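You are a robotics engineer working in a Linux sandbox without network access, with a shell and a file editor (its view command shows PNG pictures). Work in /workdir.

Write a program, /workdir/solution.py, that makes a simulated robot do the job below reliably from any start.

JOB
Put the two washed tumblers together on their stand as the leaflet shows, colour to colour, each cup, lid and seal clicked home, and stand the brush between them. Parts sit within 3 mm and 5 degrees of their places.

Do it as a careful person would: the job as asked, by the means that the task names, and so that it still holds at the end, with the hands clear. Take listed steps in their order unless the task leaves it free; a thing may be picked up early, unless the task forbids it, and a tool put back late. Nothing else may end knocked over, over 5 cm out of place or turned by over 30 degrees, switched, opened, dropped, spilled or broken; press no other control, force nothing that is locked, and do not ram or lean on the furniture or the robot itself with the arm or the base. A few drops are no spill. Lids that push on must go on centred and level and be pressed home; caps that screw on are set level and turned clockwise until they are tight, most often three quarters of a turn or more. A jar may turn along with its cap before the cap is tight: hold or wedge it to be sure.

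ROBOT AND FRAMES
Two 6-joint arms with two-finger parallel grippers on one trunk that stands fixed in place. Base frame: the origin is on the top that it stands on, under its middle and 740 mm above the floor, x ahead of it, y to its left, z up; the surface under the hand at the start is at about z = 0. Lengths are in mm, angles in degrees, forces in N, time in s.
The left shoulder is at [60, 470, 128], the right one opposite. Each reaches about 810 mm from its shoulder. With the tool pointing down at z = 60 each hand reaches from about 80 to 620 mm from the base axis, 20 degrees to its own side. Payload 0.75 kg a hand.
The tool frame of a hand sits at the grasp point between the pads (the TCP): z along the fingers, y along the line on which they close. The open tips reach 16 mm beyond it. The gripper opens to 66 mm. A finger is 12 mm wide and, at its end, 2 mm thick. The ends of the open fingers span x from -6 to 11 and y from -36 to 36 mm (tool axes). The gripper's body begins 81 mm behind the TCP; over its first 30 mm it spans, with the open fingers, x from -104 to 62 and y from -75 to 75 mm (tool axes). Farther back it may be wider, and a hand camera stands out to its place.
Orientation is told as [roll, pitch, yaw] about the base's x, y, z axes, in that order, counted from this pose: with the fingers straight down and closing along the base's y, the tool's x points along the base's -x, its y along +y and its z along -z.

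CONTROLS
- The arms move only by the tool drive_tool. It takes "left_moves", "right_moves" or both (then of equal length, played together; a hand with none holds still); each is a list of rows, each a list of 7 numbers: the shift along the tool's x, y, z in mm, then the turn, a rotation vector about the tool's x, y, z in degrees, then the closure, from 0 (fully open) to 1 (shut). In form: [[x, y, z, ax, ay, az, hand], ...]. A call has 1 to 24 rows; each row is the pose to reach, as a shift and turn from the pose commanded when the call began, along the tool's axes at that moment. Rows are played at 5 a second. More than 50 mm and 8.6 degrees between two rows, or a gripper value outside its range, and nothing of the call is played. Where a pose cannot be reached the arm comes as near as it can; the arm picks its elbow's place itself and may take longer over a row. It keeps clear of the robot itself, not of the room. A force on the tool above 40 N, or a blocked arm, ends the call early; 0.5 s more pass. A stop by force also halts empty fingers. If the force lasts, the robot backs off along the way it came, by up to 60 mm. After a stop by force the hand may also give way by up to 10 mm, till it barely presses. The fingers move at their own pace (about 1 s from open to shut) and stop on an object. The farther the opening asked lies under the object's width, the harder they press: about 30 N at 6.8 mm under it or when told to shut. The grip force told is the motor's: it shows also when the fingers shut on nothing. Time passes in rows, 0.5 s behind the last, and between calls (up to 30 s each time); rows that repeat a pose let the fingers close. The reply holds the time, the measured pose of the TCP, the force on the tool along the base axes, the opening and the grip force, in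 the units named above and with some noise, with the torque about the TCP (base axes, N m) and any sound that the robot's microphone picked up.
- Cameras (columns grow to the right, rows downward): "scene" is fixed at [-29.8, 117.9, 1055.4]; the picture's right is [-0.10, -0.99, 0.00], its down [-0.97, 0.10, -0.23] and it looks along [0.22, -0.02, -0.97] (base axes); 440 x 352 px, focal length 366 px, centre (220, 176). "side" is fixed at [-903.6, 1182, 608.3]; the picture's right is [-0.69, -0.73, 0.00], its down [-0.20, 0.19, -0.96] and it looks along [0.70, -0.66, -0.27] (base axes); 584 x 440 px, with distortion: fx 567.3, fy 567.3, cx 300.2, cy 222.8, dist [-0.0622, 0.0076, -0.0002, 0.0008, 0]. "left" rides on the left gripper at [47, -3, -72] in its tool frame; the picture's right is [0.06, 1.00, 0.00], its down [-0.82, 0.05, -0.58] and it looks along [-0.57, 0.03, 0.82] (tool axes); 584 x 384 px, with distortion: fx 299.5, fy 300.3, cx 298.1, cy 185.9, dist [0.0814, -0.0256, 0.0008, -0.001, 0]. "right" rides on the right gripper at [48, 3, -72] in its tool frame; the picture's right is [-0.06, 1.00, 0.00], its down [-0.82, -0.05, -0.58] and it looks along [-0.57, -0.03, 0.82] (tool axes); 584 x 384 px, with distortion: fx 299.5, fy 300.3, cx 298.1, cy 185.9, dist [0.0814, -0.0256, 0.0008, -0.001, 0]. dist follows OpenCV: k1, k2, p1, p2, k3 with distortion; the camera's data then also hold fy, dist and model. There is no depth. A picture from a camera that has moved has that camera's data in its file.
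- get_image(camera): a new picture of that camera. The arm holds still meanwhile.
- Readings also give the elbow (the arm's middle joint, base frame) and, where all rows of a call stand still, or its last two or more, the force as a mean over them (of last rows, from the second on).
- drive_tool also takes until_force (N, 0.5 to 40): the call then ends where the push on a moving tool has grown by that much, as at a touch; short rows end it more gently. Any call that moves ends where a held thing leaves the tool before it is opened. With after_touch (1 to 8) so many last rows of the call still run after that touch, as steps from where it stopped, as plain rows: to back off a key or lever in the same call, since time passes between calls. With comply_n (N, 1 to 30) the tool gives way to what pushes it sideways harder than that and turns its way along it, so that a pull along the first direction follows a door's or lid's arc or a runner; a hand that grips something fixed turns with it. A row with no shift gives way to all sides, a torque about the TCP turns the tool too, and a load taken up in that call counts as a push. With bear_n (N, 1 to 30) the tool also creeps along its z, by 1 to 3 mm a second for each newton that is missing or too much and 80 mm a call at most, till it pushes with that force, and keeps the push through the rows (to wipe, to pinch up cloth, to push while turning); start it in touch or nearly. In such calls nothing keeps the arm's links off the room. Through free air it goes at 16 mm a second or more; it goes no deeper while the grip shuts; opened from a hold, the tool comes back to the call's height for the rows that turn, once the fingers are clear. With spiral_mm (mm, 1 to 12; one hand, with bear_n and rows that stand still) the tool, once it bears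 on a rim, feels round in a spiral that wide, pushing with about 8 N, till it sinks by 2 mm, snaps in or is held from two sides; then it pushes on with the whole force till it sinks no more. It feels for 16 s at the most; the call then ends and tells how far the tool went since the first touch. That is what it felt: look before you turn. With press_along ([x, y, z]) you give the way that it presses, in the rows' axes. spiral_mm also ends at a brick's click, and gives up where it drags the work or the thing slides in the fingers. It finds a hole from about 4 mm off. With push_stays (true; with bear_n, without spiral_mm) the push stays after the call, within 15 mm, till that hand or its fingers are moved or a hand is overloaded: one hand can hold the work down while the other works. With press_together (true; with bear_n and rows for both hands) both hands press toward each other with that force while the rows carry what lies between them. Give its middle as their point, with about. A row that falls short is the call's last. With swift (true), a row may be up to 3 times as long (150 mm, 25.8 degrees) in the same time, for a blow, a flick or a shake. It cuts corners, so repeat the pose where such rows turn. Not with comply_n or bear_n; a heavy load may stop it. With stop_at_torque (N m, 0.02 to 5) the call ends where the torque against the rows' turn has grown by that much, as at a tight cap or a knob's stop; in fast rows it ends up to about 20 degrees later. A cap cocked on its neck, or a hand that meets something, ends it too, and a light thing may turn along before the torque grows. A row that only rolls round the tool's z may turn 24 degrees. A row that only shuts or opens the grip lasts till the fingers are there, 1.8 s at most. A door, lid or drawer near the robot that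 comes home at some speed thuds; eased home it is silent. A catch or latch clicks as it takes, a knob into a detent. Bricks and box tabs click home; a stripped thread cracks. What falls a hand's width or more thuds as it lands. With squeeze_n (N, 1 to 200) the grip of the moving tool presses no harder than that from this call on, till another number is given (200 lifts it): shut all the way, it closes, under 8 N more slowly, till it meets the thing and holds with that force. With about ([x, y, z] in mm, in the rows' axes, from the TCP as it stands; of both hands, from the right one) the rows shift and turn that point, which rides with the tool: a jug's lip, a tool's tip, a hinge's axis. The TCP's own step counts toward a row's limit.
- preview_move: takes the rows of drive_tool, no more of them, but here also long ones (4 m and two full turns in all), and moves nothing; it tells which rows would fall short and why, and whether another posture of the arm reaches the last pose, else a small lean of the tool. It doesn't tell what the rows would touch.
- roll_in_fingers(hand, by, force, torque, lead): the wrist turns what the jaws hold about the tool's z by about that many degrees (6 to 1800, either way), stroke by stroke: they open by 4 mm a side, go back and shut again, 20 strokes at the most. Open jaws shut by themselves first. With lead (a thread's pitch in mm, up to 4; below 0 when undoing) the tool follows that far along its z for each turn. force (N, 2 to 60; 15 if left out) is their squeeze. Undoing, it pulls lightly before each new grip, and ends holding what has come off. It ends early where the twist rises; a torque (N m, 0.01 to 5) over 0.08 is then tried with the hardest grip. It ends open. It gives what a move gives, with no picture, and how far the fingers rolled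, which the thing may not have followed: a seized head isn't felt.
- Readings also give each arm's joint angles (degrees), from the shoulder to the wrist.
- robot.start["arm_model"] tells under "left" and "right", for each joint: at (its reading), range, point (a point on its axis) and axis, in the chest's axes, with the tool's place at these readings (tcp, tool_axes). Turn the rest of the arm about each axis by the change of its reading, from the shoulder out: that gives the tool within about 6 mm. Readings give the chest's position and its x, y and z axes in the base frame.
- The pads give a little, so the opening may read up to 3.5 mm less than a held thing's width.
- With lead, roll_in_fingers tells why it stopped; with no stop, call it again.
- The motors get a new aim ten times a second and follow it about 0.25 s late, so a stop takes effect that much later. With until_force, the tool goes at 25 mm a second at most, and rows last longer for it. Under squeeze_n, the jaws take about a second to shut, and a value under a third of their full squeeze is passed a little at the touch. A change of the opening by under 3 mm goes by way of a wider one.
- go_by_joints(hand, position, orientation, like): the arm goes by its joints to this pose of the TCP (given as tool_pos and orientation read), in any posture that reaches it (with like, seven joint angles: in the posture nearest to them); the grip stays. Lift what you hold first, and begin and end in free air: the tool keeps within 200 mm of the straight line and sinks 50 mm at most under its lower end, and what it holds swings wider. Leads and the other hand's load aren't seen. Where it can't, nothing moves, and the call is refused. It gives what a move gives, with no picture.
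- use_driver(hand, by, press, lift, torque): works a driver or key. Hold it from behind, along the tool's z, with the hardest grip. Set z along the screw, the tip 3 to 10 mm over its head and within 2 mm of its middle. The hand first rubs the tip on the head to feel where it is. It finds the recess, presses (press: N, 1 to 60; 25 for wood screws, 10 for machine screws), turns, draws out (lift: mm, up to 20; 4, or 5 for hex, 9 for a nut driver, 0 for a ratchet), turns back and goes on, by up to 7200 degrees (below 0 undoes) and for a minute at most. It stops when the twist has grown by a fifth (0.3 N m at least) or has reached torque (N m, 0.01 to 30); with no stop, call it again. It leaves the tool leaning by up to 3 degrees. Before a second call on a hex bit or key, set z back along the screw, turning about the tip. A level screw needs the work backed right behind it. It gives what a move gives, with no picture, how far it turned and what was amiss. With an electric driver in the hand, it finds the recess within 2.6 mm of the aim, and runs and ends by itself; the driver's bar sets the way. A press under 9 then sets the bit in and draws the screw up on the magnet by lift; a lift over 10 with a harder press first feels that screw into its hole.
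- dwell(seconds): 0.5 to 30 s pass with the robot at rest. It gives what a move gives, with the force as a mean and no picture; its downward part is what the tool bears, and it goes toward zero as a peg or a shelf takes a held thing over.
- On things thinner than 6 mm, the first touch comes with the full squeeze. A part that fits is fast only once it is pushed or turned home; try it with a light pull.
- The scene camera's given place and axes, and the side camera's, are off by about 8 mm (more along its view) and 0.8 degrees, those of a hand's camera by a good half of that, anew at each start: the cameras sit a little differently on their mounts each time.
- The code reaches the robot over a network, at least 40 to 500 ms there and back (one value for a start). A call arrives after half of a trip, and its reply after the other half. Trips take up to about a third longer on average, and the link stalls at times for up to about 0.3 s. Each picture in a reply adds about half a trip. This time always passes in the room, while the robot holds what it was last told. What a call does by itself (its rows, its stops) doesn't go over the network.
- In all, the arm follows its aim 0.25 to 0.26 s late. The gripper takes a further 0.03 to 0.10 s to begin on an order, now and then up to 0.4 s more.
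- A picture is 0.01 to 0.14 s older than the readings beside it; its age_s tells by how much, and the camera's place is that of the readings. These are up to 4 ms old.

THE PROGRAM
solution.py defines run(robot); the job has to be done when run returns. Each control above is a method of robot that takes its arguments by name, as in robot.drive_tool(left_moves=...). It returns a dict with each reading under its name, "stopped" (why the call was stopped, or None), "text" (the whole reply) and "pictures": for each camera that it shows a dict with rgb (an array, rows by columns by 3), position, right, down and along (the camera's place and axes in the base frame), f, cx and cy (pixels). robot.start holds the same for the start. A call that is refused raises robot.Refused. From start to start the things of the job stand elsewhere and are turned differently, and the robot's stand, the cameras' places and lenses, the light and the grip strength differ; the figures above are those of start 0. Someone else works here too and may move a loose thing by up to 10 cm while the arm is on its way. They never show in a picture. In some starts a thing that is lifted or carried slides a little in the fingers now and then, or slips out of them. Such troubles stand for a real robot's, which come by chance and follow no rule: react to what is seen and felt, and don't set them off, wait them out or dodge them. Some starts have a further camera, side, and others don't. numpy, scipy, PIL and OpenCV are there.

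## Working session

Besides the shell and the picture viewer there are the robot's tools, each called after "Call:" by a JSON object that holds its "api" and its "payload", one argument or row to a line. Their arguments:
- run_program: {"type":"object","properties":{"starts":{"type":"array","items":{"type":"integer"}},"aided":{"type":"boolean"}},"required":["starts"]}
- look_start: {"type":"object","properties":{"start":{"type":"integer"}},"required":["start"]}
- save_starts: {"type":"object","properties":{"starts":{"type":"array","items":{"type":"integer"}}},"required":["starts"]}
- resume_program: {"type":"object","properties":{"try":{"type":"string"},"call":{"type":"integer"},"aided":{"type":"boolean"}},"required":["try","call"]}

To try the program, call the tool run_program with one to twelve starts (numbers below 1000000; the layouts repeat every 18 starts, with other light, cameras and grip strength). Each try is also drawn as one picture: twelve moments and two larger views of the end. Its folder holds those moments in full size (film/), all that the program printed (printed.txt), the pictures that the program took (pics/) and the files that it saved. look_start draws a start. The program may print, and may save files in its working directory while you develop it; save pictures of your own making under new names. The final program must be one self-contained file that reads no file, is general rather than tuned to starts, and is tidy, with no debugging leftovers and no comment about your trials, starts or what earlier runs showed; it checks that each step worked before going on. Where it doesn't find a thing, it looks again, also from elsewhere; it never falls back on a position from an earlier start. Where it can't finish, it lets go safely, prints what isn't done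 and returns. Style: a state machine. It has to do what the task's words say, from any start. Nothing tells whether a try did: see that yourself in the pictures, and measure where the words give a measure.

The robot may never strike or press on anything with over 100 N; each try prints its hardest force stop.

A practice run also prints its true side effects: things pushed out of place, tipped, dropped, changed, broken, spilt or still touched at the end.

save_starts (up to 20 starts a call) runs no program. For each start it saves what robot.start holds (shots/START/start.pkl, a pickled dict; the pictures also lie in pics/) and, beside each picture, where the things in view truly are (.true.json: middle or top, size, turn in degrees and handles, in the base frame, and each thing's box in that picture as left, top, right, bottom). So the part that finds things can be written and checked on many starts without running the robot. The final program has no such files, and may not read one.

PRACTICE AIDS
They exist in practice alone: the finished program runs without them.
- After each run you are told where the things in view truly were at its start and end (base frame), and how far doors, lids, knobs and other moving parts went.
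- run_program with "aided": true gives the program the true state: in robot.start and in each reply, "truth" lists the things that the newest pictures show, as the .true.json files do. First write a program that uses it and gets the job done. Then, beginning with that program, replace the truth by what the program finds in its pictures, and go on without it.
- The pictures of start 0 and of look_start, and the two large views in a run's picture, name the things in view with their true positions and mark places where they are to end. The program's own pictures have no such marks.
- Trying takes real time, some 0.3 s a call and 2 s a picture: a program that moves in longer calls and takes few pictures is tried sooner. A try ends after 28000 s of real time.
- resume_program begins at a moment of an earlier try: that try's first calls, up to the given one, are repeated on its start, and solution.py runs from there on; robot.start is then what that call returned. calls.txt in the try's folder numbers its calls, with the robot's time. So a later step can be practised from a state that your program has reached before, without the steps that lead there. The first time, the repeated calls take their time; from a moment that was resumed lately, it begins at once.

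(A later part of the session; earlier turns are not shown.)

```bash
cd /workdir; cat src/a_geometry.py src/b_shapes.py src/c_picture.py
```

```text
import functools
from dataclasses import dataclass

import cv2
import numpy as np
from scipy.spatial.transform import Rotation

# ---------------------------------------------------------------- geometry

UP = np.array([0., 0., 1.])
FINGERS_DOWN = np.diag([-1., 1., -1.])


def unit(v):
    return v / np.maximum(np.linalg.norm(v, axis=-1, keepdims=True), 1e-9)


def turn(axis, degrees):
    """Rotation matrix about coordinate axis 0, 1 or 2."""
    c, s = np.cos(np.radians(degrees)), np.sin(np.radians(degrees))
    i, j = (axis + 1) % 3, (axis + 2) % 3
    m = np.eye(3)
    m[i, i], m[i, j], m[j, i], m[j, j] = c, -s, s, c
    return m


def pose(position=(0, 0, 0), rotation=None):
    m = np.eye(4)
    m[:3, 3] = position
    if rotation is not None:
        m[:3, :3] = rotation
    return m


def inverse(m):
    return pose(-m[:3, :3].T @ m[:3, 3], m[:3, :3].T)


def apply(m, points):
    return np.asarray(points, float) @ m[:3, :3].T + m[:3, 3]


def raised(m, dz):
    return pose(UP * dz) @ m


def step_pose(step):
    """Pose of a six-vector: shift in mm, then rotation vector in degrees."""
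    return pose(step[:3], cv2.Rodrigues(np.radians(step[3:]).astype(float))[0])


def pose_step(m):
    return np.r_[m[:3, 3], Rotation.from_matrix(m[:3, :3]).as_rotvec(degrees=True)]


def adjoint(m):
    """Carries a small six-vector step from frame m into the frame that m is given in."""
    (x, y, z), r = np.radians(m[:3, 3]), m[:3, :3]
    a = np.zeros((6, 6))
    a[:3, :3] = a[3:, 3:] = r
    a[:3, 3:] = np.array([[0, -z, y], [z, 0, -x], [-y, x, 0]]) @ r
    return a


def bearing(v):
    return np.degrees(np.arctan2(v[1], v[0]))


def angle_between(a, b):
    return np.degrees(np.arccos(np.clip(unit(a) @ unit(b), -1, 1)))


def leaning(heading, lean):
    """Tool rotation with level jaws, the fingers leaning from straight down toward heading."""
    return turn(2, heading) @ turn(1, -lean) @ FINGERS_DOWN


# -------------------------------------------------------------- kinematics

SHOULDER = {'left': np.array([60., 470., 128.]), 'right': np.array([60., -470., 128.])}
JOINT_SIGN = {'left': np.array([-1., 1, 1, -1, 1, -1]), 'right': np.ones(6)}
JOINT_AXIS = (2, 1, 1, 2, 1, 2)
LINKS = np.array([[0, 0, 0], [59.55, 0, 300], [0, 0, 0], [0, 0, 300], [0, 0, 0], [0, 0, 199.7]])
JOINT_LOW = np.array([-170., -95., 22., -168., 12., -170.])
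JOINT_HIGH = np.array([170., 65., 165., 168., 121., 170.])


def forward(side, q, twists=False):
    """Tool pose for joint angles; on request also each joint's step per degree."""
    p, r, columns = SHOULDER[side], np.eye(3), []
    for axis, sign, angle, link in zip(JOINT_AXIS, JOINT_SIGN[side], q, LINKS):
        if twists:
            columns.append(adjoint(pose(p, r))[:, 3 + axis] * sign)
        r = r @ turn(axis, sign * angle)
        p = p + r @ link
    return (pose(p, r), np.array(columns).T) if twists else pose(p, r)


def backward(side, tool):
    """Joint angles for a tool pose (elbow up, wrist bent forward), or None out of reach."""
    upper, fore = np.linalg.norm(LINKS[1]), LINKS[3, 2]
    crook = np.arctan2(LINKS[1, 0], LINKS[1, 2])
    wrist = tool[:3, 3] - tool[:3, 2] * LINKS[5, 2] - SHOULDER[side]
    c = (wrist @ wrist - upper ** 2 - fore ** 2) / (2 * upper * fore)
    if abs(c) > 1:
        return None
    bend = np.arccos(c)
    lift = np.arctan2(np.hypot(*wrist[:2]), wrist[2]) - np.arctan2(fore * np.sin(bend), upper + fore * c)
    arm = np.r_[bearing(wrist), np.degrees([lift - crook, bend + crook])]
    m = (turn(2, arm[0]) @ turn(1, arm[1] + arm[2])).T @ tool[:3, :3]
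    hand = np.degrees([np.arctan2(m[1, 2], m[0, 2]), np.arccos(np.clip(m[2, 2], -1, 1)),
                       np.arctan2(m[2, 1], -m[2, 0])])
    return np.r_[arm, hand] * JOINT_SIGN[side]


def elbow_at(side, q):
    return SHOULDER[side] + turn(2, q[0] * JOINT_SIGN[side][0]) @ turn(1, q[1]) @ LINKS[1]


def joint_margin(q):
    return -1. if q is None else min((q - JOINT_LOW).min(), (JOINT_HIGH - q).min())


def joint_load(side, q):
    """Rough share of the arm's weight that each joint bears."""
    elbow = turn(2, q[0] * JOINT_SIGN[side][0]) @ turn(1, q[1] + q[2])
    hand = np.cross(forward(side, q)[:3, 2], -UP)
    pitch = hand @ (elbow @ turn(2, q[3] * JOINT_SIGN[side][3]))[:, 1]
    fore = np.sin(np.radians(q[1] + q[2]))
    return np.array([0, .55 * np.sin(np.radians(q[1] + 11)) + .35 * fore + .1 * pitch,
                     .75 * fore + .25 * pitch, hand @ elbow[:, 2] * JOINT_SIGN[side][3], pitch, 0])


# ------------------------------------------------------------------ shapes

class Turned:
    """A turned solid: its (radius, height) outline, a paint for each stretch, and its marked corners."""

    def __init__(self, outline, paints, marked=(), at=(0, 0, 0)):
        self.corner = np.array(outline, float)
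        self.run = np.roll(self.corner, -1, 0) - self.corner
        self.normal = unit(self.run[:, ::-1] * [1, -1])
        self.paints, self.marked, self.at = paints, marked, np.array(at, float)
        self.radius, self.height = self.corner.max(0)
        around = np.radians(np.arange(0, 360, 30))
        self.hull = np.vstack([self.ring(self.corner[i], around) for i in range(len(self.corner))]) + self.at

    @staticmethod
    def ring(rz, angles):
        rz = np.broadcast_to(rz, (len(angles), 2))
        return np.c_[rz[:, 0] * np.cos(angles), rz[:, 0] * np.sin(angles), rz[:, 1]]

    def facing(self, stretch, rz, angles, eye):
        """How squarely a stretch faces the eye at these angles, times the distance."""
        across = eye[0] * np.cos(angles) + eye[1] * np.sin(angles)
        return self.normal[stretch, 0] * (across - rz[0]) + self.normal[stretch, 1] * (eye[2] - rz[1])

    def edges(self, eye, spacing):
        """Yields points, tangents and outward directions of the edges that can show from the eye."""
        eye = eye - self.at
        for i, rz in enumerate(self.corner):
            if rz[0] > 0:
                a = np.linspace(0, 2 * np.pi, int(np.clip(2 * np.pi * rz[0] / spacing, 16, 120)), False)
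                before, after = self.facing(i - 1, rz, a, eye), self.facing(i, rz, a, eye)
                convex = self.run[i - 1] @ self.normal[i] > 0
                a = a[(before * after < 0) & convex | (i in self.marked) & (np.maximum(before, after) > 0)]
                yield (self.ring(rz, a) + self.at, self.ring((1, 0), a + np.pi / 2),
                       self.ring(unit(self.normal[i - 1] + self.normal[i]), a))
            count = int(np.linalg.norm(self.run[i]) / spacing)
            if self.normal[i, 0] > .7 and count:
                grazing = (rz[0] - self.normal[i, 1] * (eye[2] - rz[1]) / self.normal[i, 0]) / np.hypot(*eye[:2])
                if abs(grazing) < 1:
                    a = np.arctan2(eye[1], eye[0]) + np.repeat([1, -1], count) * np.arccos(grazing)
                    along = np.tile(np.arange(count) + .5, 2)[:, None] / count
                    yield (self.ring(rz + along * self.run[i], a) + self.at,
                           self.ring(unit(self.run[i]), a), self.ring(self.normal[i], a))

    def patches(self, eye):
        """Yields painted points that face the eye, with their paint and apparent area."""
        eye = eye - self.at
        around = np.arctan2(eye[1], eye[0]) + np.radians(np.arange(0, 360, 24))
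        for i, paint in enumerate(self.paints):
            length = np.linalg.norm(self.run[i])
            count = int(length / 16) + 1
            for j in range(count * (paint != '.')):
                rz = self.corner[i] + self.run[i] * (j + .5) / count
                square = self.facing(i, rz, around, eye) / np.linalg.norm(eye - UP * rz[1])
                a = around[square > .4]
                yield (self.ring(rz + .3 * self.normal[i], a) + self.at, paint,
                       square[square > .4] * rz[0] * length / count)

    def hides(self, points, eye):
        """Which of the lines of sight from the points to the eye pass through the solid."""
        start, sight = (points - self.at)[:, None], (eye - points)[:, None]
        rise = np.where(self.run[:, 1] == 0, .02, self.run[:, 1])
        slope = self.run[:, 0] / rise
        r0, dr = self.corner[:, 0] + slope * (start[..., 2] - self.corner[:, 1]), slope * sight[..., 2]
        a = (sight[..., :2] ** 2).sum(-1) - dr ** 2
        b = (sight[..., :2] * start[..., :2]).sum(-1) - r0 * dr
        square = b * b - a * ((start[..., :2] ** 2).sum(-1) - r0 ** 2)
        t = (np.array([1, -1])[:, None, None] * np.sqrt(np.abs(square)) - b) / np.where(a == 0, 1e-9, a)
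        share = (start[..., 2] + t * sight[..., 2] - self.corner[:, 1]) / rise
        return ((square > 0) & (t > 0) & (t < 1) & (share >= 0) & (share <= 1)).any((0, 2))


class Flat:
    """Straight edges, and painted points between them."""

    def __init__(self, lines, paint='.', points=np.zeros((0, 3)), area=0.):
        self.lines, self.paint, self.points, self.area = np.array(lines, float), paint, np.array(points, float), area
        self.hull = self.lines.reshape(-1, 3)

    def edges(self, eye, spacing):
        for start, end in self.lines:
            along = np.linspace(.06, .94, int(np.linalg.norm(end - start) / spacing / 1.5) + 2)[:, None]
            yield start + along * (end - start), unit(end - start) + 0 * along, UP + 0 * along

    def patches(self, eye):
        if len(self.points):
            yield self.points, self.paint, np.full(len(self.points), self.area)

    def hides(self, points, eye):
        return np.zeros(len(points), bool)


class Shape:
    def __init__(self, *pieces):
        self.pieces = pieces
        self.hull = np.vstack([piece.hull for piece in pieces])
        self.middle = (self.hull.min(0) + self.hull.max(0)) / 2
        self.reach = np.linalg.norm(self.hull - self.middle, axis=1).max()
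        self.radius, self.height = np.hypot(*self.hull[:, :2].T).max(), self.hull[:, 2].max()

    def edges(self, eye):
        spacing = max(np.linalg.norm(eye - self.middle) / 75, .8)
        return [np.vstack(x) for x in zip(*(e for piece in self.pieces for e in piece.edges(eye, spacing)))]

    def patches(self, eye):
        found = [p for piece in self.pieces for p in piece.patches(eye)]
        return (np.vstack([np.zeros((0, 3))] + [points for points, _, _ in found]),
                np.array([PAINTS.index(paint) for points, paint, _ in found for _ in points], int),
                np.concatenate([np.zeros(0)] + [area for _, _, area in found]))


PAINTS = 'towld'                    # teal, orange, wood, light, dark
COLOURS = ('teal', 'orange')
BOARD_TOP = 10.
RING_AT = {'teal': (-56.5, -5.8, BOARD_TOP), 'orange': (56.5, -5.8, BOARD_TOP)}
TUBE_AT = (0, 31.65, BOARD_TOP)
OUTLINES = {
    'ring': ([(30.55, 0), (35.4, 0), (35.4, 12.4), (32.45, 12.4), (30.55, 10.5)], '.ccc.', (0, 1)),
    'boot': ([(0, 0), (27.9, 0), (29.4, 2.4), (29.5, 30), (27.05, 30), (25.7, 4.3), (0, 4.3)], '..c.cc.', (3, 4)),
    'cup': ([(0, 0), (22.4, 0), (24.6, 2.3), (24.6, 25), (26, 45), (28.1, 65), (29, 80), (28.9, 96.5),
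             (28.9, 105), (26.7, 105), (20, 4), (0, 4)], '..ccccc.....', (7,)),
    'lid': ([(9.1, 0), (24, 0), (25, 1.9), (25, 8.65), (29.4, 8.65), (29.4, 19.55), (27.95, 21.9),
             (10.7, 21.9), (9.1, 20)], '....c.c..', (7,)),
    'seal': ([(4.85, 0), (7.4, 0), (8.4, 1.7), (8.4, 7.85), (13.4, 7.85), (13.4, 16.7), (12, 19), (7.05, 19),
              (4.85, 15.8)], '....c.c..', (7,)),
    'straw': ([(0, 0), (4, 0), (4, 170), (0, 170)], '.c..', ()),
    'brush': ([(0, 0), (4, 0), (5, 1.5), (5, 112), (3, 118), (1.2, 118), (1.2, 140), (4.6, 140), (4.6, 172),
               (3, 174), (0, 174)], '..l....d...', ()),
}


def turned(kind, colour='', at=(0, 0, 0)):
    outline, paints, marked = OUTLINES[kind]
    return Turned(outline, paints.replace('c', colour[:1]), marked, at)


def stand_shape():
    corners = [(x, y, BOARD_TOP - .5) for x, y in ((-100, -48), (100, -48), (100, 48), (-100, 48))]
    wood = [(x, y, BOARD_TOP + .3) for x in (-88, -57, -20, 20, 57, 88) for y in (-43, -6, 40)]
    board = Flat(list(zip(corners, np.roll(corners, 1, 0))), 'w', [p for p in wood if p[1] != -6 or abs(p[0]) == 57], 90)
    tube = Turned([(6.2, 0), (10.2, 0), (10.2, 45.8), (6.2, 45.8)], '.w..', (3,), TUBE_AT)
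    return Shape(board, tube, *(turned('ring', colour, RING_AT[colour]) for colour in COLOURS))


def finger_shape(width):
    """The edges of the two fingers that their own camera sees."""
    lines = np.array([[(-15.9, 3.9, -23), (-1.65, -.1, 15.8)], [(-1.65, -.1, 15.8), (8.4, -.07, 15.8)],
                      [(8.4, 1.3, 15.8), (16, 19, -23)]]) + [0, width / 2, 0]
    return Shape(Flat(np.vstack([lines, lines * [1, -1, 1]])))


def slab(near, far):
    """Corners of a block between two cross-sections, each (x from, x to, y from, y to, z)."""
    return np.array([(x, y, s[4]) for s in (near, far) for x in s[:2] for y in s[2:4]], float)


def hand_blocks(width):
    """The hand as blocks in the tool frame: four for the fingers, then carriage, rail, camera, bracket, wrist."""
    half = width / 2
    finger = [slab((-1.7, 8.4, 0, 1.5, 15.8), (-16, 16, 3.9, 19, -23)) + [0, half, 0],
              slab((-16, 16, 3.9, 19, -23), (-27, 25, 6, 24, -46)) + [0, half, 0]]
    return finger + [f * [1, -1, 1] for f in finger] + [
        slab((-28, 33, -half - 26, half + 26, -44), (-28, 33, -half - 32, half + 32, -72)),
        slab((-27, 27, -75, 75, -72), (-27, 27, -75, 75, -102)),
        slab((27, 62, -16, 16, -66), (27, 62, -16, 16, -100)),
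        slab((-104, -27, -24, 24, -81), (-104, -27, -24, 24, -128)),
        slab((-35, 35, -42, 42, -102), (-35, 35, -42, 42, -230))]


@functools.lru_cache
def hand_points(width):
    """Points over the hand's surface, and the berth that each should keep from things."""
    points = []
    for block in hand_blocks(width):
        corners = block.reshape(2, 2, 2, 3)
        spacing = 30 if block[0, 2] < -100 else 16
        shares = [np.linspace(0, 1, int(np.abs(np.diff(corners, axis=i)).max() / spacing) + 2) for i in range(3)]
        blend = np.einsum('ia,jb,kc,abcx->ijkx', *(np.c_[1 - s, s] for s in shares), corners)
        outer = np.ones(blend.shape[:3], bool)
        outer[1:-1, 1:-1, 1:-1] = False
        points.append(blend[outer])
    points = np.vstack(points)
    return points, np.interp(points[:, 2], [-45, 8], [8, 0])


# ---------------------------------------------------------------- pictures

def camera_pose(data):
    u, _, vt = np.linalg.svd(np.c_[data['right'], data['down'], data['along']])
    return pose(data['position'], u @ vt)


class Lens:
    def __init__(self, data):
        self.size = np.array(data['rgb'].shape[1::-1])
        self.focal = np.array([data['f'], data.get('fy', data['f'])])
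        self.centre = np.array([data['cx'], data['cy']])
        self.dist = np.array(data.get('dist', np.zeros(5)), float)

    def project(self, points):
        xy = points[..., :2] / np.maximum(points[..., 2:], 1)
        x, y = xy[..., 0], xy[..., 1]
        k1, k2, p1, p2, k3 = self.dist
        r2 = np.minimum(x * x + y * y, 2.5)
        skew = np.stack([2 * p1 * x * y + p2 * (r2 + 2 * x * x), 2 * p2 * x * y + p1 * (r2 + 2 * y * y)], -1)
        bent = xy * (1 + r2 * (k1 + r2 * (k2 + r2 * k3)))[..., None] + skew * (r2 < 2.5)[..., None]
        return bent * self.focal + self.centre

    def rays(self, pixels):
        flat = cv2.undistortPoints(((pixels - self.centre) / self.focal).reshape(-1, 1, 2), np.eye(3), self.dist)
        return np.c_[flat[:, 0], np.ones(len(flat))]

    def cover(self, mask, points, grow):
        """Fills the outline of camera-frame points into the mask, grown by some pixels."""
        points = points[points[:, 2] > 8]
        if len(points) > 2:
            hull = cv2.convexHull(np.clip(self.project(points), -5000, 5000).round().astype(np.int32))
            cv2.fillConvexPoly(mask, hull, 1)
            cv2.polylines(mask, [hull], True, 1, 2 * grow)

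    def lookup(self, maps, layers, pixels):
        """Values of stacked maps at the pixels; the maps' border stands for all that lies outside."""
        at = np.clip(pixels + .5, 0, self.size - 1).astype(int)
        return maps[layers, at[..., 1], at[..., 0]]


class Picture:
    """A picture's paint masks and edges."""
    DIRECTIONS = 8

    def __init__(self, data):
        self.lens = Lens(data)
        smooth = cv2.GaussianBlur(data['rgb'].astype(np.float32), (0, 0), .7) + 4
        chroma = -np.diff(np.log(smooth), axis=2)
        light = smooth.mean(2)
        usable = (light > 25) & (light < 235)
        grey = np.zeros(2)
        for spread in (.4, .15, .08):
            plain = usable & (np.linalg.norm(chroma - grey, axis=2) < spread)
            grey = np.median(chroma[plain], axis=0) if plain.any() else grey
        red, yellow = np.moveaxis(chroma - grey, 2, 0)
        self.light = light
        standing_out = light / cv2.blur(light, (41, 41))
        paints = np.array([(-red - .1) / .12, np.minimum((red - .2) / .12, (yellow - .15) / .1),
                           np.minimum((red + yellow - .2) / .2, (.55 - red) / .1),
                           np.minimum((standing_out - 1.05) / .15, (.35 - np.hypot(red, yellow)) / .1),
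                           np.minimum((.97 - standing_out) / .12, (.35 - np.hypot(red, yellow)) / .1)])
        self.paints = self.framed(np.clip(paints, 0, 1))
        r, g, b = np.moveaxis(np.sqrt(smooth * np.exp([-grey[0], 0, grey[1]])) * 20, 2, 0)
        self.opponent = np.dstack([(r + g + b) / 3, 1.5 * (r - g), 1.5 * (g - b)]).astype(np.float32)
        dx, dy = (cv2.Sobel(self.opponent, cv2.CV_32F, *order, scale=1 / 8) for order in ((1, 0), (0, 1)))
        total = (dx * dx + dy * dy).sum(2) + 1e-6
        self.grain = max(float(np.sqrt(np.median(total))), .8)
        strength = np.clip((np.sqrt(total) / self.grain - 2) / 6, 0, 1)
        layers = []
        for a in np.arange(self.DIRECTIONS) * np.pi / self.DIRECTIONS:
            share = ((dx * np.float32(np.cos(a)) + dy * np.float32(np.sin(a))) ** 2).sum(2) / total
            layers.append(strength * np.clip(share * 5 - 3.7, 0, 1))
        self.edges = [self.framed(np.array([cv2.GaussianBlur(layer, (0, 0), blur) for layer in layers]))
                      for blur in (1., 3.)]

    @staticmethod
    def framed(maps):
        maps[:, [0, -1]] = maps[:, :, [0, -1]] = 0
        return maps

    def nearest_edges(self, pixels, normals, reach):
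        """For each pixel the offset along its normal to the likeliest edge, and whether there is one."""
        offsets = np.arange(-reach - 1, reach + 1.01, .5)
        line = pixels[:, None] + normals[:, None] * offsets[:, None]
        values = 0
        for aside in (-1, 0, 1):
            at = (line + aside * (normals[:, None, ::-1] * [1, -1])).astype(np.float32)
            values = values + cv2.remap(self.opponent, at, None, cv2.INTER_LINEAR, borderMode=cv2.BORDER_REPLICATE) / 3
        slope = np.linalg.norm(values[:, 2:] - values[:, :-2], axis=2) / self.grain
        before, here, after = slope[:, :-2], slope[:, 1:-1], slope[:, 2:]
        offsets = offsets[2:-2]
        merit = ((here >= after) & (here > before) & (here > 2.5)) * np.minimum(here, 15)
        merit = merit * np.exp(-1.4 * (offsets / reach) ** 2)
        best = np.arange(len(pixels)), merit.argmax(1)
        fine = .25 * (before[best] - after[best]) / np.minimum(before[best] - 2 * here[best] + after[best], -1e-6)
        return offsets[best[1]] + fine, merit[best] > 0
```

```bash
cd /workdir; cat src/d_estimate.py src/e_arm.py
```

```text
# -------------------------------------------------------------- estimation

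class Belief:
    """One Kalman filter over the errors of the arms and the poses of all things."""

    def __init__(self):
        self.nodes, self.cov = [], np.zeros((0, 0))

    def add(self, node, sigma):
        first = len(self.cov)
        self.cov = np.pad(self.cov, (0, len(sigma)))
        index = np.arange(first, len(self.cov))
        self.cov[index, index] = np.square(sigma)
        if node not in self.nodes:
            self.nodes.append(node)
        return index

    def update(self, jacobian, fit):
        cross = self.cov @ jacobian.T
        gain = cross @ np.linalg.inv(np.eye(6) + fit.information @ jacobian @ cross)
        self.cov -= gain @ fit.information @ cross.T
        self.cov = (self.cov + self.cov.T) / 2
        for node in self.nodes:
            node.correct(gain @ fit.evidence)


class Node:
    """A frame whose pose on its parent (the table, if there is none) is being estimated."""

    def __init__(self, belief, parent=None, local=np.eye(4), sigma=(0,) * 6):
        self.belief, self.parent, self.local = belief, parent, local
        self.index = belief.add(self, sigma)

    def frame(self):
        return self.parent.frame() @ self.local if self.parent else self.local

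    def jacobian(self):
        columns = self.parent.jacobian() if self.parent else np.zeros((6, len(self.belief.cov)))
        columns[:, self.index] += adjoint(self.frame())
        return columns

    def correct(self, change):
        self.local = self.local @ step_pose(change[self.index])

    def doubt(self, sigma, about):
        """Covariance of the node's own step, for deviations told in the frame about."""
        spread = adjoint(inverse(self.frame()) @ about) * np.array(sigma)
        return spread @ spread.T

    def loosen(self, cov):
        self.belief.cov[np.ix_(self.index, self.index)] += cov

    def fade(self, share):
        self.belief.cov[self.index] *= share
        self.belief.cov[:, self.index] *= share


class Flange(Node):
    """The true tool frame: the joint readings plus their offsets and flex, and a small wandering rest."""
    WANDER = np.array([.5, .5, .4, .1, .1, .1])

    def __init__(self, belief, side, q):
        super().__init__(belief, sigma=self.WANDER)
        self.side, self.q, self.error = side, q, np.zeros(12)
        self.error_index = belief.add(self, [1.5, 1.5, 1.5, 2, 2, 2.5, 0, .7, .7, .7, .7, 0])

    def offsets(self, q):
        return self.error[:6] + self.error[6:] * joint_load(self.side, q)

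    def frame(self, q=None):
        q = self.q if q is None else q
        return forward(self.side, q + self.offsets(q)) @ self.local

    def readings_for(self, frame):
        q = backward(self.side, frame @ inverse(self.local))
        return None if q is None else q - self.offsets(q)

    def jacobian(self):
        columns = super().jacobian()
        twists = forward(self.side, self.q + self.offsets(self.q), True)[1]
        columns[:, self.error_index] = np.hstack([twists, twists * joint_load(self.side, self.q)])
        return columns

    def correct(self, change):
        super().correct(change)
        self.error = self.error + change[self.error_index]

    def moved_to(self, q):
        share = np.exp(-np.linalg.norm(q - self.q) / 15)
        self.q, self.local = q, step_pose(pose_step(self.local) * share)
        self.fade(share)
        self.loosen(np.diag((1 - share ** 2) * self.WANDER ** 2))
        drifting = self.error_index[:6]
        self.belief.cov[drifting, drifting] += (1 - share) * .02 ** 2


class Thing(Node):
    """Something in the scene. It is known once it has been found, and missed when it is not where it was."""

    def __init__(self, belief, kind, colour, shape):
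        super().__init__(belief)
        self.kind, self.colour, self.shape = kind, colour, shape
        self.name = f'{colour} {kind}'.strip()
        self.known, self.missed, self.pivot = False, False, pose(shape.middle)

    def put(self, parent, frame, sigma, pivot=None):
        """Starts the estimate afresh. Deviations are told about the pivot, along its axes."""
        self.parent, self.local = parent, inverse(parent.frame()) @ frame if parent else frame
        self.pivot = inverse(frame) @ (pose(apply(frame, self.shape.middle)) if pivot is None else pivot)
        self.known, self.missed = True, False
        self.fade(0)
        self.loosen(self.spread(sigma))

    def spread(self, sigma):
        return self.doubt(sigma, self.frame() @ self.pivot)

    def middle(self):
        return apply(self.frame(), self.shape.middle)

    def rests_on(self, other):
        return self.parent is other or isinstance(self.parent, Thing) and self.parent.rests_on(other)


class View:
    """What a camera at some pose can see: hands are masked out, things hide each other."""

    def __init__(self, lens, camera, blocks, things):
        self.lens, self.camera = lens, camera
        self.mask = np.zeros(lens.size[::-1], np.uint8)
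        for block in blocks:
            lens.cover(self.mask, apply(inverse(camera), block), 4)
        cv2.rectangle(self.mask, (0, 0), tuple(int(n) - 1 for n in lens.size), 1, 6)
        self.placed = [(thing, thing.frame()) for thing in things]

    def open_to_view(self, thing, frame, points):
        """Which points of the thing are in the picture and unhidden, and which are not hidden by itself."""
        eye = self.camera[:3, 3]
        seen = apply(inverse(self.camera) @ frame, points)
        local_eye = apply(inverse(frame), eye)
        free = ~np.any([piece.hides(points, local_eye) for piece in thing.shape.pieces], 0)
        shown = free & (seen[:, 2] > 20) & (self.lens.lookup(self.mask[None], 0, self.lens.project(seen)) == 0)
        for other, at in self.placed:
            if other is not thing and shown.any():
                middle = apply(at, other.shape.middle) - eye
                sight = unit(apply(frame, points) - eye)
                near = shown & (np.linalg.norm(np.cross(sight, middle), axis=1) < other.shape.reach)
                if near.any():
                    there, its_eye = apply(inverse(at) @ frame, points[near]), apply(inverse(at), eye)
                    shown[near] = ~np.any([piece.hides(there, its_eye) for piece in other.shape.pieces], 0)
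        return shown, free

    def edges(self, thing, frame):
        """The thing's edge points and tangents that show, and their share of its outline."""
        points, tangents, outward = thing.shape.edges(apply(inverse(frame), self.camera[:3, 3]))
        shown, free = self.open_to_view(thing, frame, points + .4 * outward)
        return points[shown], tangents[shown], shown.sum() / max(free.sum(), 1)

    def patches(self, thing, frame):
        points, paints, areas = thing.shape.patches(apply(inverse(frame), self.camera[:3, 3]))
        shown = self.open_to_view(thing, frame, points)[0] if len(points) else []
        return points[shown], paints[shown], areas[shown]


class Fit:
    """Fits a thing's edges to a picture, from a guess with a covariance, and scores the result."""

    def __init__(self, picture, view, thing, frame, cov):
        self.picture, self.view, self.thing, self.frame, self.cov = picture, view, thing, frame, cov
        self.step, self.information, self.evidence = np.zeros(6), np.zeros((6, 6)), np.zeros(6)
        self.relative = inverse(view.camera) @ frame
        self.scale = picture.lens.focal[0] / max(apply(self.relative, thing.shape.middle)[2], 50)
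        self.edge = self.paint = self.score = 0.
        self.sample()

    def result(self):
        return self.frame @ step_pose(self.step)

    def sample(self):
        self.points, self.tangents, self.shown = self.view.edges(self.thing, self.result())
        self.usable = len(self.points) >= 12

    def pixels(self, points):
        return self.picture.lens.project(apply(self.relative @ step_pose(self.step), points))

    def outline(self):
        pixels = self.pixels(self.points)
        return pixels, unit(self.pixels(self.points + .5 * self.tangents) - pixels)[:, ::-1] * [1, -1]

    def jacobian(self, points, directions):
        """How far the points move along picture directions, per step of the thing."""
        relative = self.relative @ step_pose(self.step)
        seen = apply(relative, points)
        pull = np.c_[directions, -(directions * seen[:, :2]).sum(1) / seen[:, 2]]
        pull = (pull * self.picture.lens.focal[0] / seen[:, 2:]) @ relative[:3, :3]
        return np.c_[pull, np.radians(np.cross(points, pull))]

    def search(self, effort=1.):
        """Tries poses drawn from the covariance, ever closer round the best; returns that one's merit."""
        picture, lookup = self.picture, self.picture.lens.lookup
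        few = slice(None, None, len(self.points) // 60 + 1)
        pixels, normals = (x[few] for x in self.outline())
        layers = np.round(np.arctan2(normals[:, 1], normals[:, 0]) / np.pi * picture.DIRECTIONS).astype(int)
        patches, paints, areas = self.view.patches(self.thing, self.result())
        some = slice(None, None, len(patches) // 30 + 1)
        points = np.vstack([self.points[few], patches[some]])
        values, vectors = np.linalg.eigh(self.cov)
        root = vectors * np.sqrt(np.maximum(values, 0))
        motion = self.jacobian(np.repeat(points, 2, 0), np.tile(np.eye(2), (len(points), 1))) @ root
        _, sizes, modes = np.linalg.svd(motion / np.sqrt(len(points)), full_matrices=False)
        if sizes[0] < 1.2:
            return 1.
        motion, start = (motion @ modes.T).T.astype(np.float32), self.pixels(points).astype(np.float32)
        count = int(np.clip(effort * 20 * np.prod(1 + sizes / 2.5), 150, 6000 * effort))
        random, best = np.random.default_rng(0), np.zeros((1, 6))
        for level, spread in ((1, 1.4), (1, np.minimum(3.5 / sizes, .7)), (0, np.minimum(2 / sizes, .5)),
                              (0, np.minimum(1 / sizes, .3))):
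            tries = np.vstack([best, best[np.arange(count) % len(best)] + random.normal(size=(count, 6)) * spread])
            moved = start + (tries.astype(np.float32) @ motion).reshape(len(tries), -1, 2)
            merit = lookup(picture.edges[level], layers % picture.DIRECTIONS, moved[:, :len(pixels)]).mean(1)
            if len(patches):
                share = lookup(picture.paints, paints[some], moved[:, len(pixels):]) @ areas[some] / areas[some].sum()
                merit = merit * (.1 + share)
            merit = merit * np.exp(-.015 * (tries ** 2).sum(1))
            best, count = tries[np.argsort(-merit)[:count // 60 + 2]], max(count // 2, 150)
        self.step = self.step + root @ modes.T @ best[0]
        self.sample()
        return merit.max()

    def refine(self):
        for reach in (7, 5, 4, 3, 2, 2, 1.5):
            if reach in (4, 1.5):
                self.sample()
            if not self.usable:
                return self
            pixels, normals = self.outline()
            offsets, found = self.picture.nearest_edges(pixels, normals, reach)
            jacobian = self.jacobian(self.points, normals)
            blur = np.hypot(.2, .12 * self.scale)
            weights = found / (1 + (offsets / (blur + .15 * reach)) ** 2) ** 2 / blur ** 2 * 20 / (len(pixels) + 20)
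            self.information = jacobian.T * weights @ jacobian
            self.evidence = jacobian.T * weights @ (offsets + jacobian @ self.step)
            self.step = self.cov @ np.linalg.solve(np.eye(6) + self.information @ self.cov, self.evidence)
        self.edge = np.mean(found & (np.abs(offsets) < .45 + 1.2 * blur))
        points, paints, areas = self.view.patches(self.thing, self.result())
        self.paint = 1.
        if len(points) > 3:
            self.paint = self.picture.lens.lookup(self.picture.paints, paints, self.pixels(points)) @ areas / areas.sum()
        self.score = self.edge * min(1., self.paint / .75)
        return self

    def solve(self):
        if self.usable:
            self.search()
        return self.refine()


# -------------------------------------------------------------------- arms

class Trouble(Exception):
    """A step did not go as planned."""


class Stopped(Trouble):
    """The robot ended a move early."""


class Arm:
    """One arm: its readings, the estimate of its true pose, and its motion."""
    OPEN = 66.
    # reading minus command after a joint has last moved down or up its scale, in degrees
    LAG = np.array([[.2, .5, .9, .25, .35, .2], [-.2, .1, 0., -.25, -.25, -.2]])
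    GIVE = np.array([.2, .125, .15, .6, .5, 1.])        # degrees per N m

    def __init__(self, robot, side, belief):
        self.robot, self.side = robot, side
        self.closure, self.held, self.heard = 0., None, ''
        self.learned = np.zeros((2, 6))
        self.read(robot.start)
        self.aim, self.aim_known = self.q - self.lag(self.q).mean(0), False
        data = robot.start['pictures'][side]
        self.lens, self.mount = Lens(data), inverse(forward(side, self.q)) @ camera_pose(data)
        self.flange = Flange(belief, side, self.q)
        self.camera = Node(belief, self.flange, self.mount, (3.2, 3.2, 5.5, .5, .5, .5))
        self.fingers = Thing(belief, 'fingers', '', finger_shape(self.OPEN))
        self.fingers.put(self.flange, self.flange.frame(), (.8, .3, .8, .3, .3, .3), self.flange.frame())

    def read(self, reply):
        def told(name):
            return reply[f'{self.side}_{name}']
        rotation = Rotation.from_euler('xyz', told('orientation'), degrees=True).as_matrix() @ FINGERS_DOWN
        self.q = np.delete(told('joint angles'), 2)
        self.q = self.sharpened(pose(told('tool_pos'), rotation))
        self.width, self.force = told('grip_width'), np.array(told('contact_force'))

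    def sharpened(self, tool):
        """The joint readings, made to agree with the more finely told tool pose."""
        near, twists = forward(self.side, self.q, True)
        weight = np.r_[[.4] * 3, np.ones(3), [.2] * 6]
        rows = np.vstack([adjoint(inverse(near)) @ twists, np.eye(6)]) * weight[:, None]
        wanted = np.r_[pose_step(inverse(near) @ tool), np.zeros(6)] * weight
        return self.q + np.linalg.lstsq(rows, wanted, rcond=None)[0]

    def frame(self, q=None):
        """Where the fingers truly are at these readings."""
        return self.flange.frame(self.q if q is None else q) @ self.fingers.local

    def solve(self, frame):
        """The readings at which the fingers truly are at the frame, or None."""
        q = self.flange.readings_for(frame @ inverse(self.fingers.local))
        return q if joint_margin(q) > 0 else None

    def camera_at(self, frame):
        return frame @ inverse(self.fingers.local) @ self.camera.local

    def blocks(self, frame, width=None):
        return [apply(frame, block) for block in hand_blocks(self.width if width is None else width)]

    def body(self, q, width=OPEN, load=None):
        """Points on the hand, its load and the forearm at readings q, and the berth that each should keep."""
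        frame, (points, berth) = self.frame(q), hand_points(round(width))
        load = np.zeros((0, 3)) if load is None else load
        forearm = np.linspace(apply(frame, (0, 0, -200)), elbow_at(self.side, q), 7)
        return (np.vstack([apply(frame, np.vstack([points, load])), forearm]),
                np.r_[berth, np.zeros(len(load)), np.full(len(forearm), 45)])

    def lag(self, q):
        lag = self.LAG + self.learned
        lag[0, 1] += 1.4 * joint_load(self.side, q)[1]
        return lag

    def send(self, aims, **options):
        """Plays joint commands as rows."""
        for first in range(0, len(aims), 24):
            some, base = aims[first:first + 24], inverse(forward(self.side, self.aim))
            rows = [[*pose_step(base @ forward(self.side, aim)).tolist(), self.closure] for aim in some]
            reply = self.robot.drive_tool(**{self.side + '_moves': rows}, **options)
            self.read(reply)
            self.aim, self.heard = some[-1], self.heard + reply['text']
            if reply['stopped'] or 'out of reach' in reply['text']:
                self.aim, self.aim_known = self.q, False
                raise Stopped(reply['stopped'] or 'out of reach')

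    def anchor(self):
        """In free air: makes the robot's commanded pose known again."""
        if not self.aim_known:
            self.aim = self.q - self.lag(self.q).mean(0)
            tool = forward(self.side, self.aim)
            angles = Rotation.from_matrix(tool[:3, :3] @ FINGERS_DOWN).as_euler('xyz', degrees=True)
            self.read(self.robot.go_by_joints(hand=self.side, position=tool[:3, 3].tolist(), orientation=angles.tolist(),
                                              like=np.insert(self.q, 2, 0).tolist()))
            self.aim_known = True

    def rows_along(self, aims, pace, ease):
        """Spaces commands along a chain of joint commands: fast in the middle, slow at the ends."""
        steps = [pose_step(inverse(forward(self.side, a)) @ forward(self.side, b)) for a, b in zip(aims, aims[1:])]
        travelled = np.cumsum([0] + [max(np.linalg.norm(s[:3]), 5.8 * np.linalg.norm(s[3:]), 1e-3) for s in steps])
        marks = [0.]
        while marks[-1] < travelled[-1]:
            marks.append(marks[-1] + min(ease, pace, max(12., .6 * (travelled[-1] - marks[-1]))))
            ease *= 2.2
        marks = travelled[-1] * (1 - np.array(marks[-2::-1]) / marks[-1])
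        return list(np.array([np.interp(marks, travelled, joint) for joint in np.transpose(aims)]).T)

    def move(self, *legs, pace=42., ease=8., learn=True):
        """Goes along chains of joint readings, leading each joint by the lag of the way it turns."""
        start, q, aim, rows = self.q, self.q, self.aim, []
        way = np.full(6, -1)
        for leg in legs:
            aims = [aim]
            for goal in leg:
                pieces = int(np.abs(goal - q).max() / 3) + 1
                turning = np.abs(goal - q) > .04
                way = np.where(turning, goal > q, way)
                for share in np.arange(1, pieces + 1) / pieces:
                    between = q + (goal - q) * share
                    aim = np.where(turning, between - self.lag(between)[way, range(6)], aim)
                    aims.append(aim)
                q = np.where(turning, goal, q)
            rows += self.rows_along(aims, pace, ease)
        self.send(rows)
        for joint in np.flatnonzero((np.abs(self.q - start) > .1) & (way >= 0) & learn):
            self.learned[way[joint], joint] += .6 * np.clip(self.q[joint] - q[joint], -.6, .6)

    def straight(self, goal, start=None):
        """Joint readings along the straight line to the goal, or None if some are out of reach."""
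        start = self.frame() if start is None else start
        step = pose_step(inverse(start) @ goal)
        pieces = int(max(np.linalg.norm(step[:3]), 4 * np.linalg.norm(step[3:])) / 15) + 1
        chain = [self.solve(start @ step_pose(step * i / pieces)) for i in range(1, pieces + 1)]
        return None if any(q is None for q in chain) else chain

    def glide(self, goal, pace=20., ease=3., learn=True):
        chain = self.straight(goal)
        if chain is None:
            raise Trouble(f'the {self.side} hand cannot reach its goal')
        self.move(chain, pace=pace, ease=ease, learn=learn)

    def settle(self, goal, point, tolerance):
        """Glides to the goal until a point that rides on the fingers is close enough to its own."""
        for _ in range(4):
            self.glide(goal)
            if (np.abs(apply(self.frame(), point) - apply(goal, point)) < tolerance).all():
                break

    def pushing(self, point, force):
        """What to add to the joint commands so that the soft joints bear with a force at a point."""
        twists = adjoint(pose(-point)) @ forward(self.side, self.q + self.flange.offsets(self.q), True)[1]
        return self.GIVE * np.degrees(force @ twists[:3]) / 1000

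    def set_fingers(self, width, squeeze=200.):
        self.closure = float(np.clip(1 - width / self.OPEN, 0, 1))
        self.send([self.aim] * 2, squeeze_n=squeeze)
```

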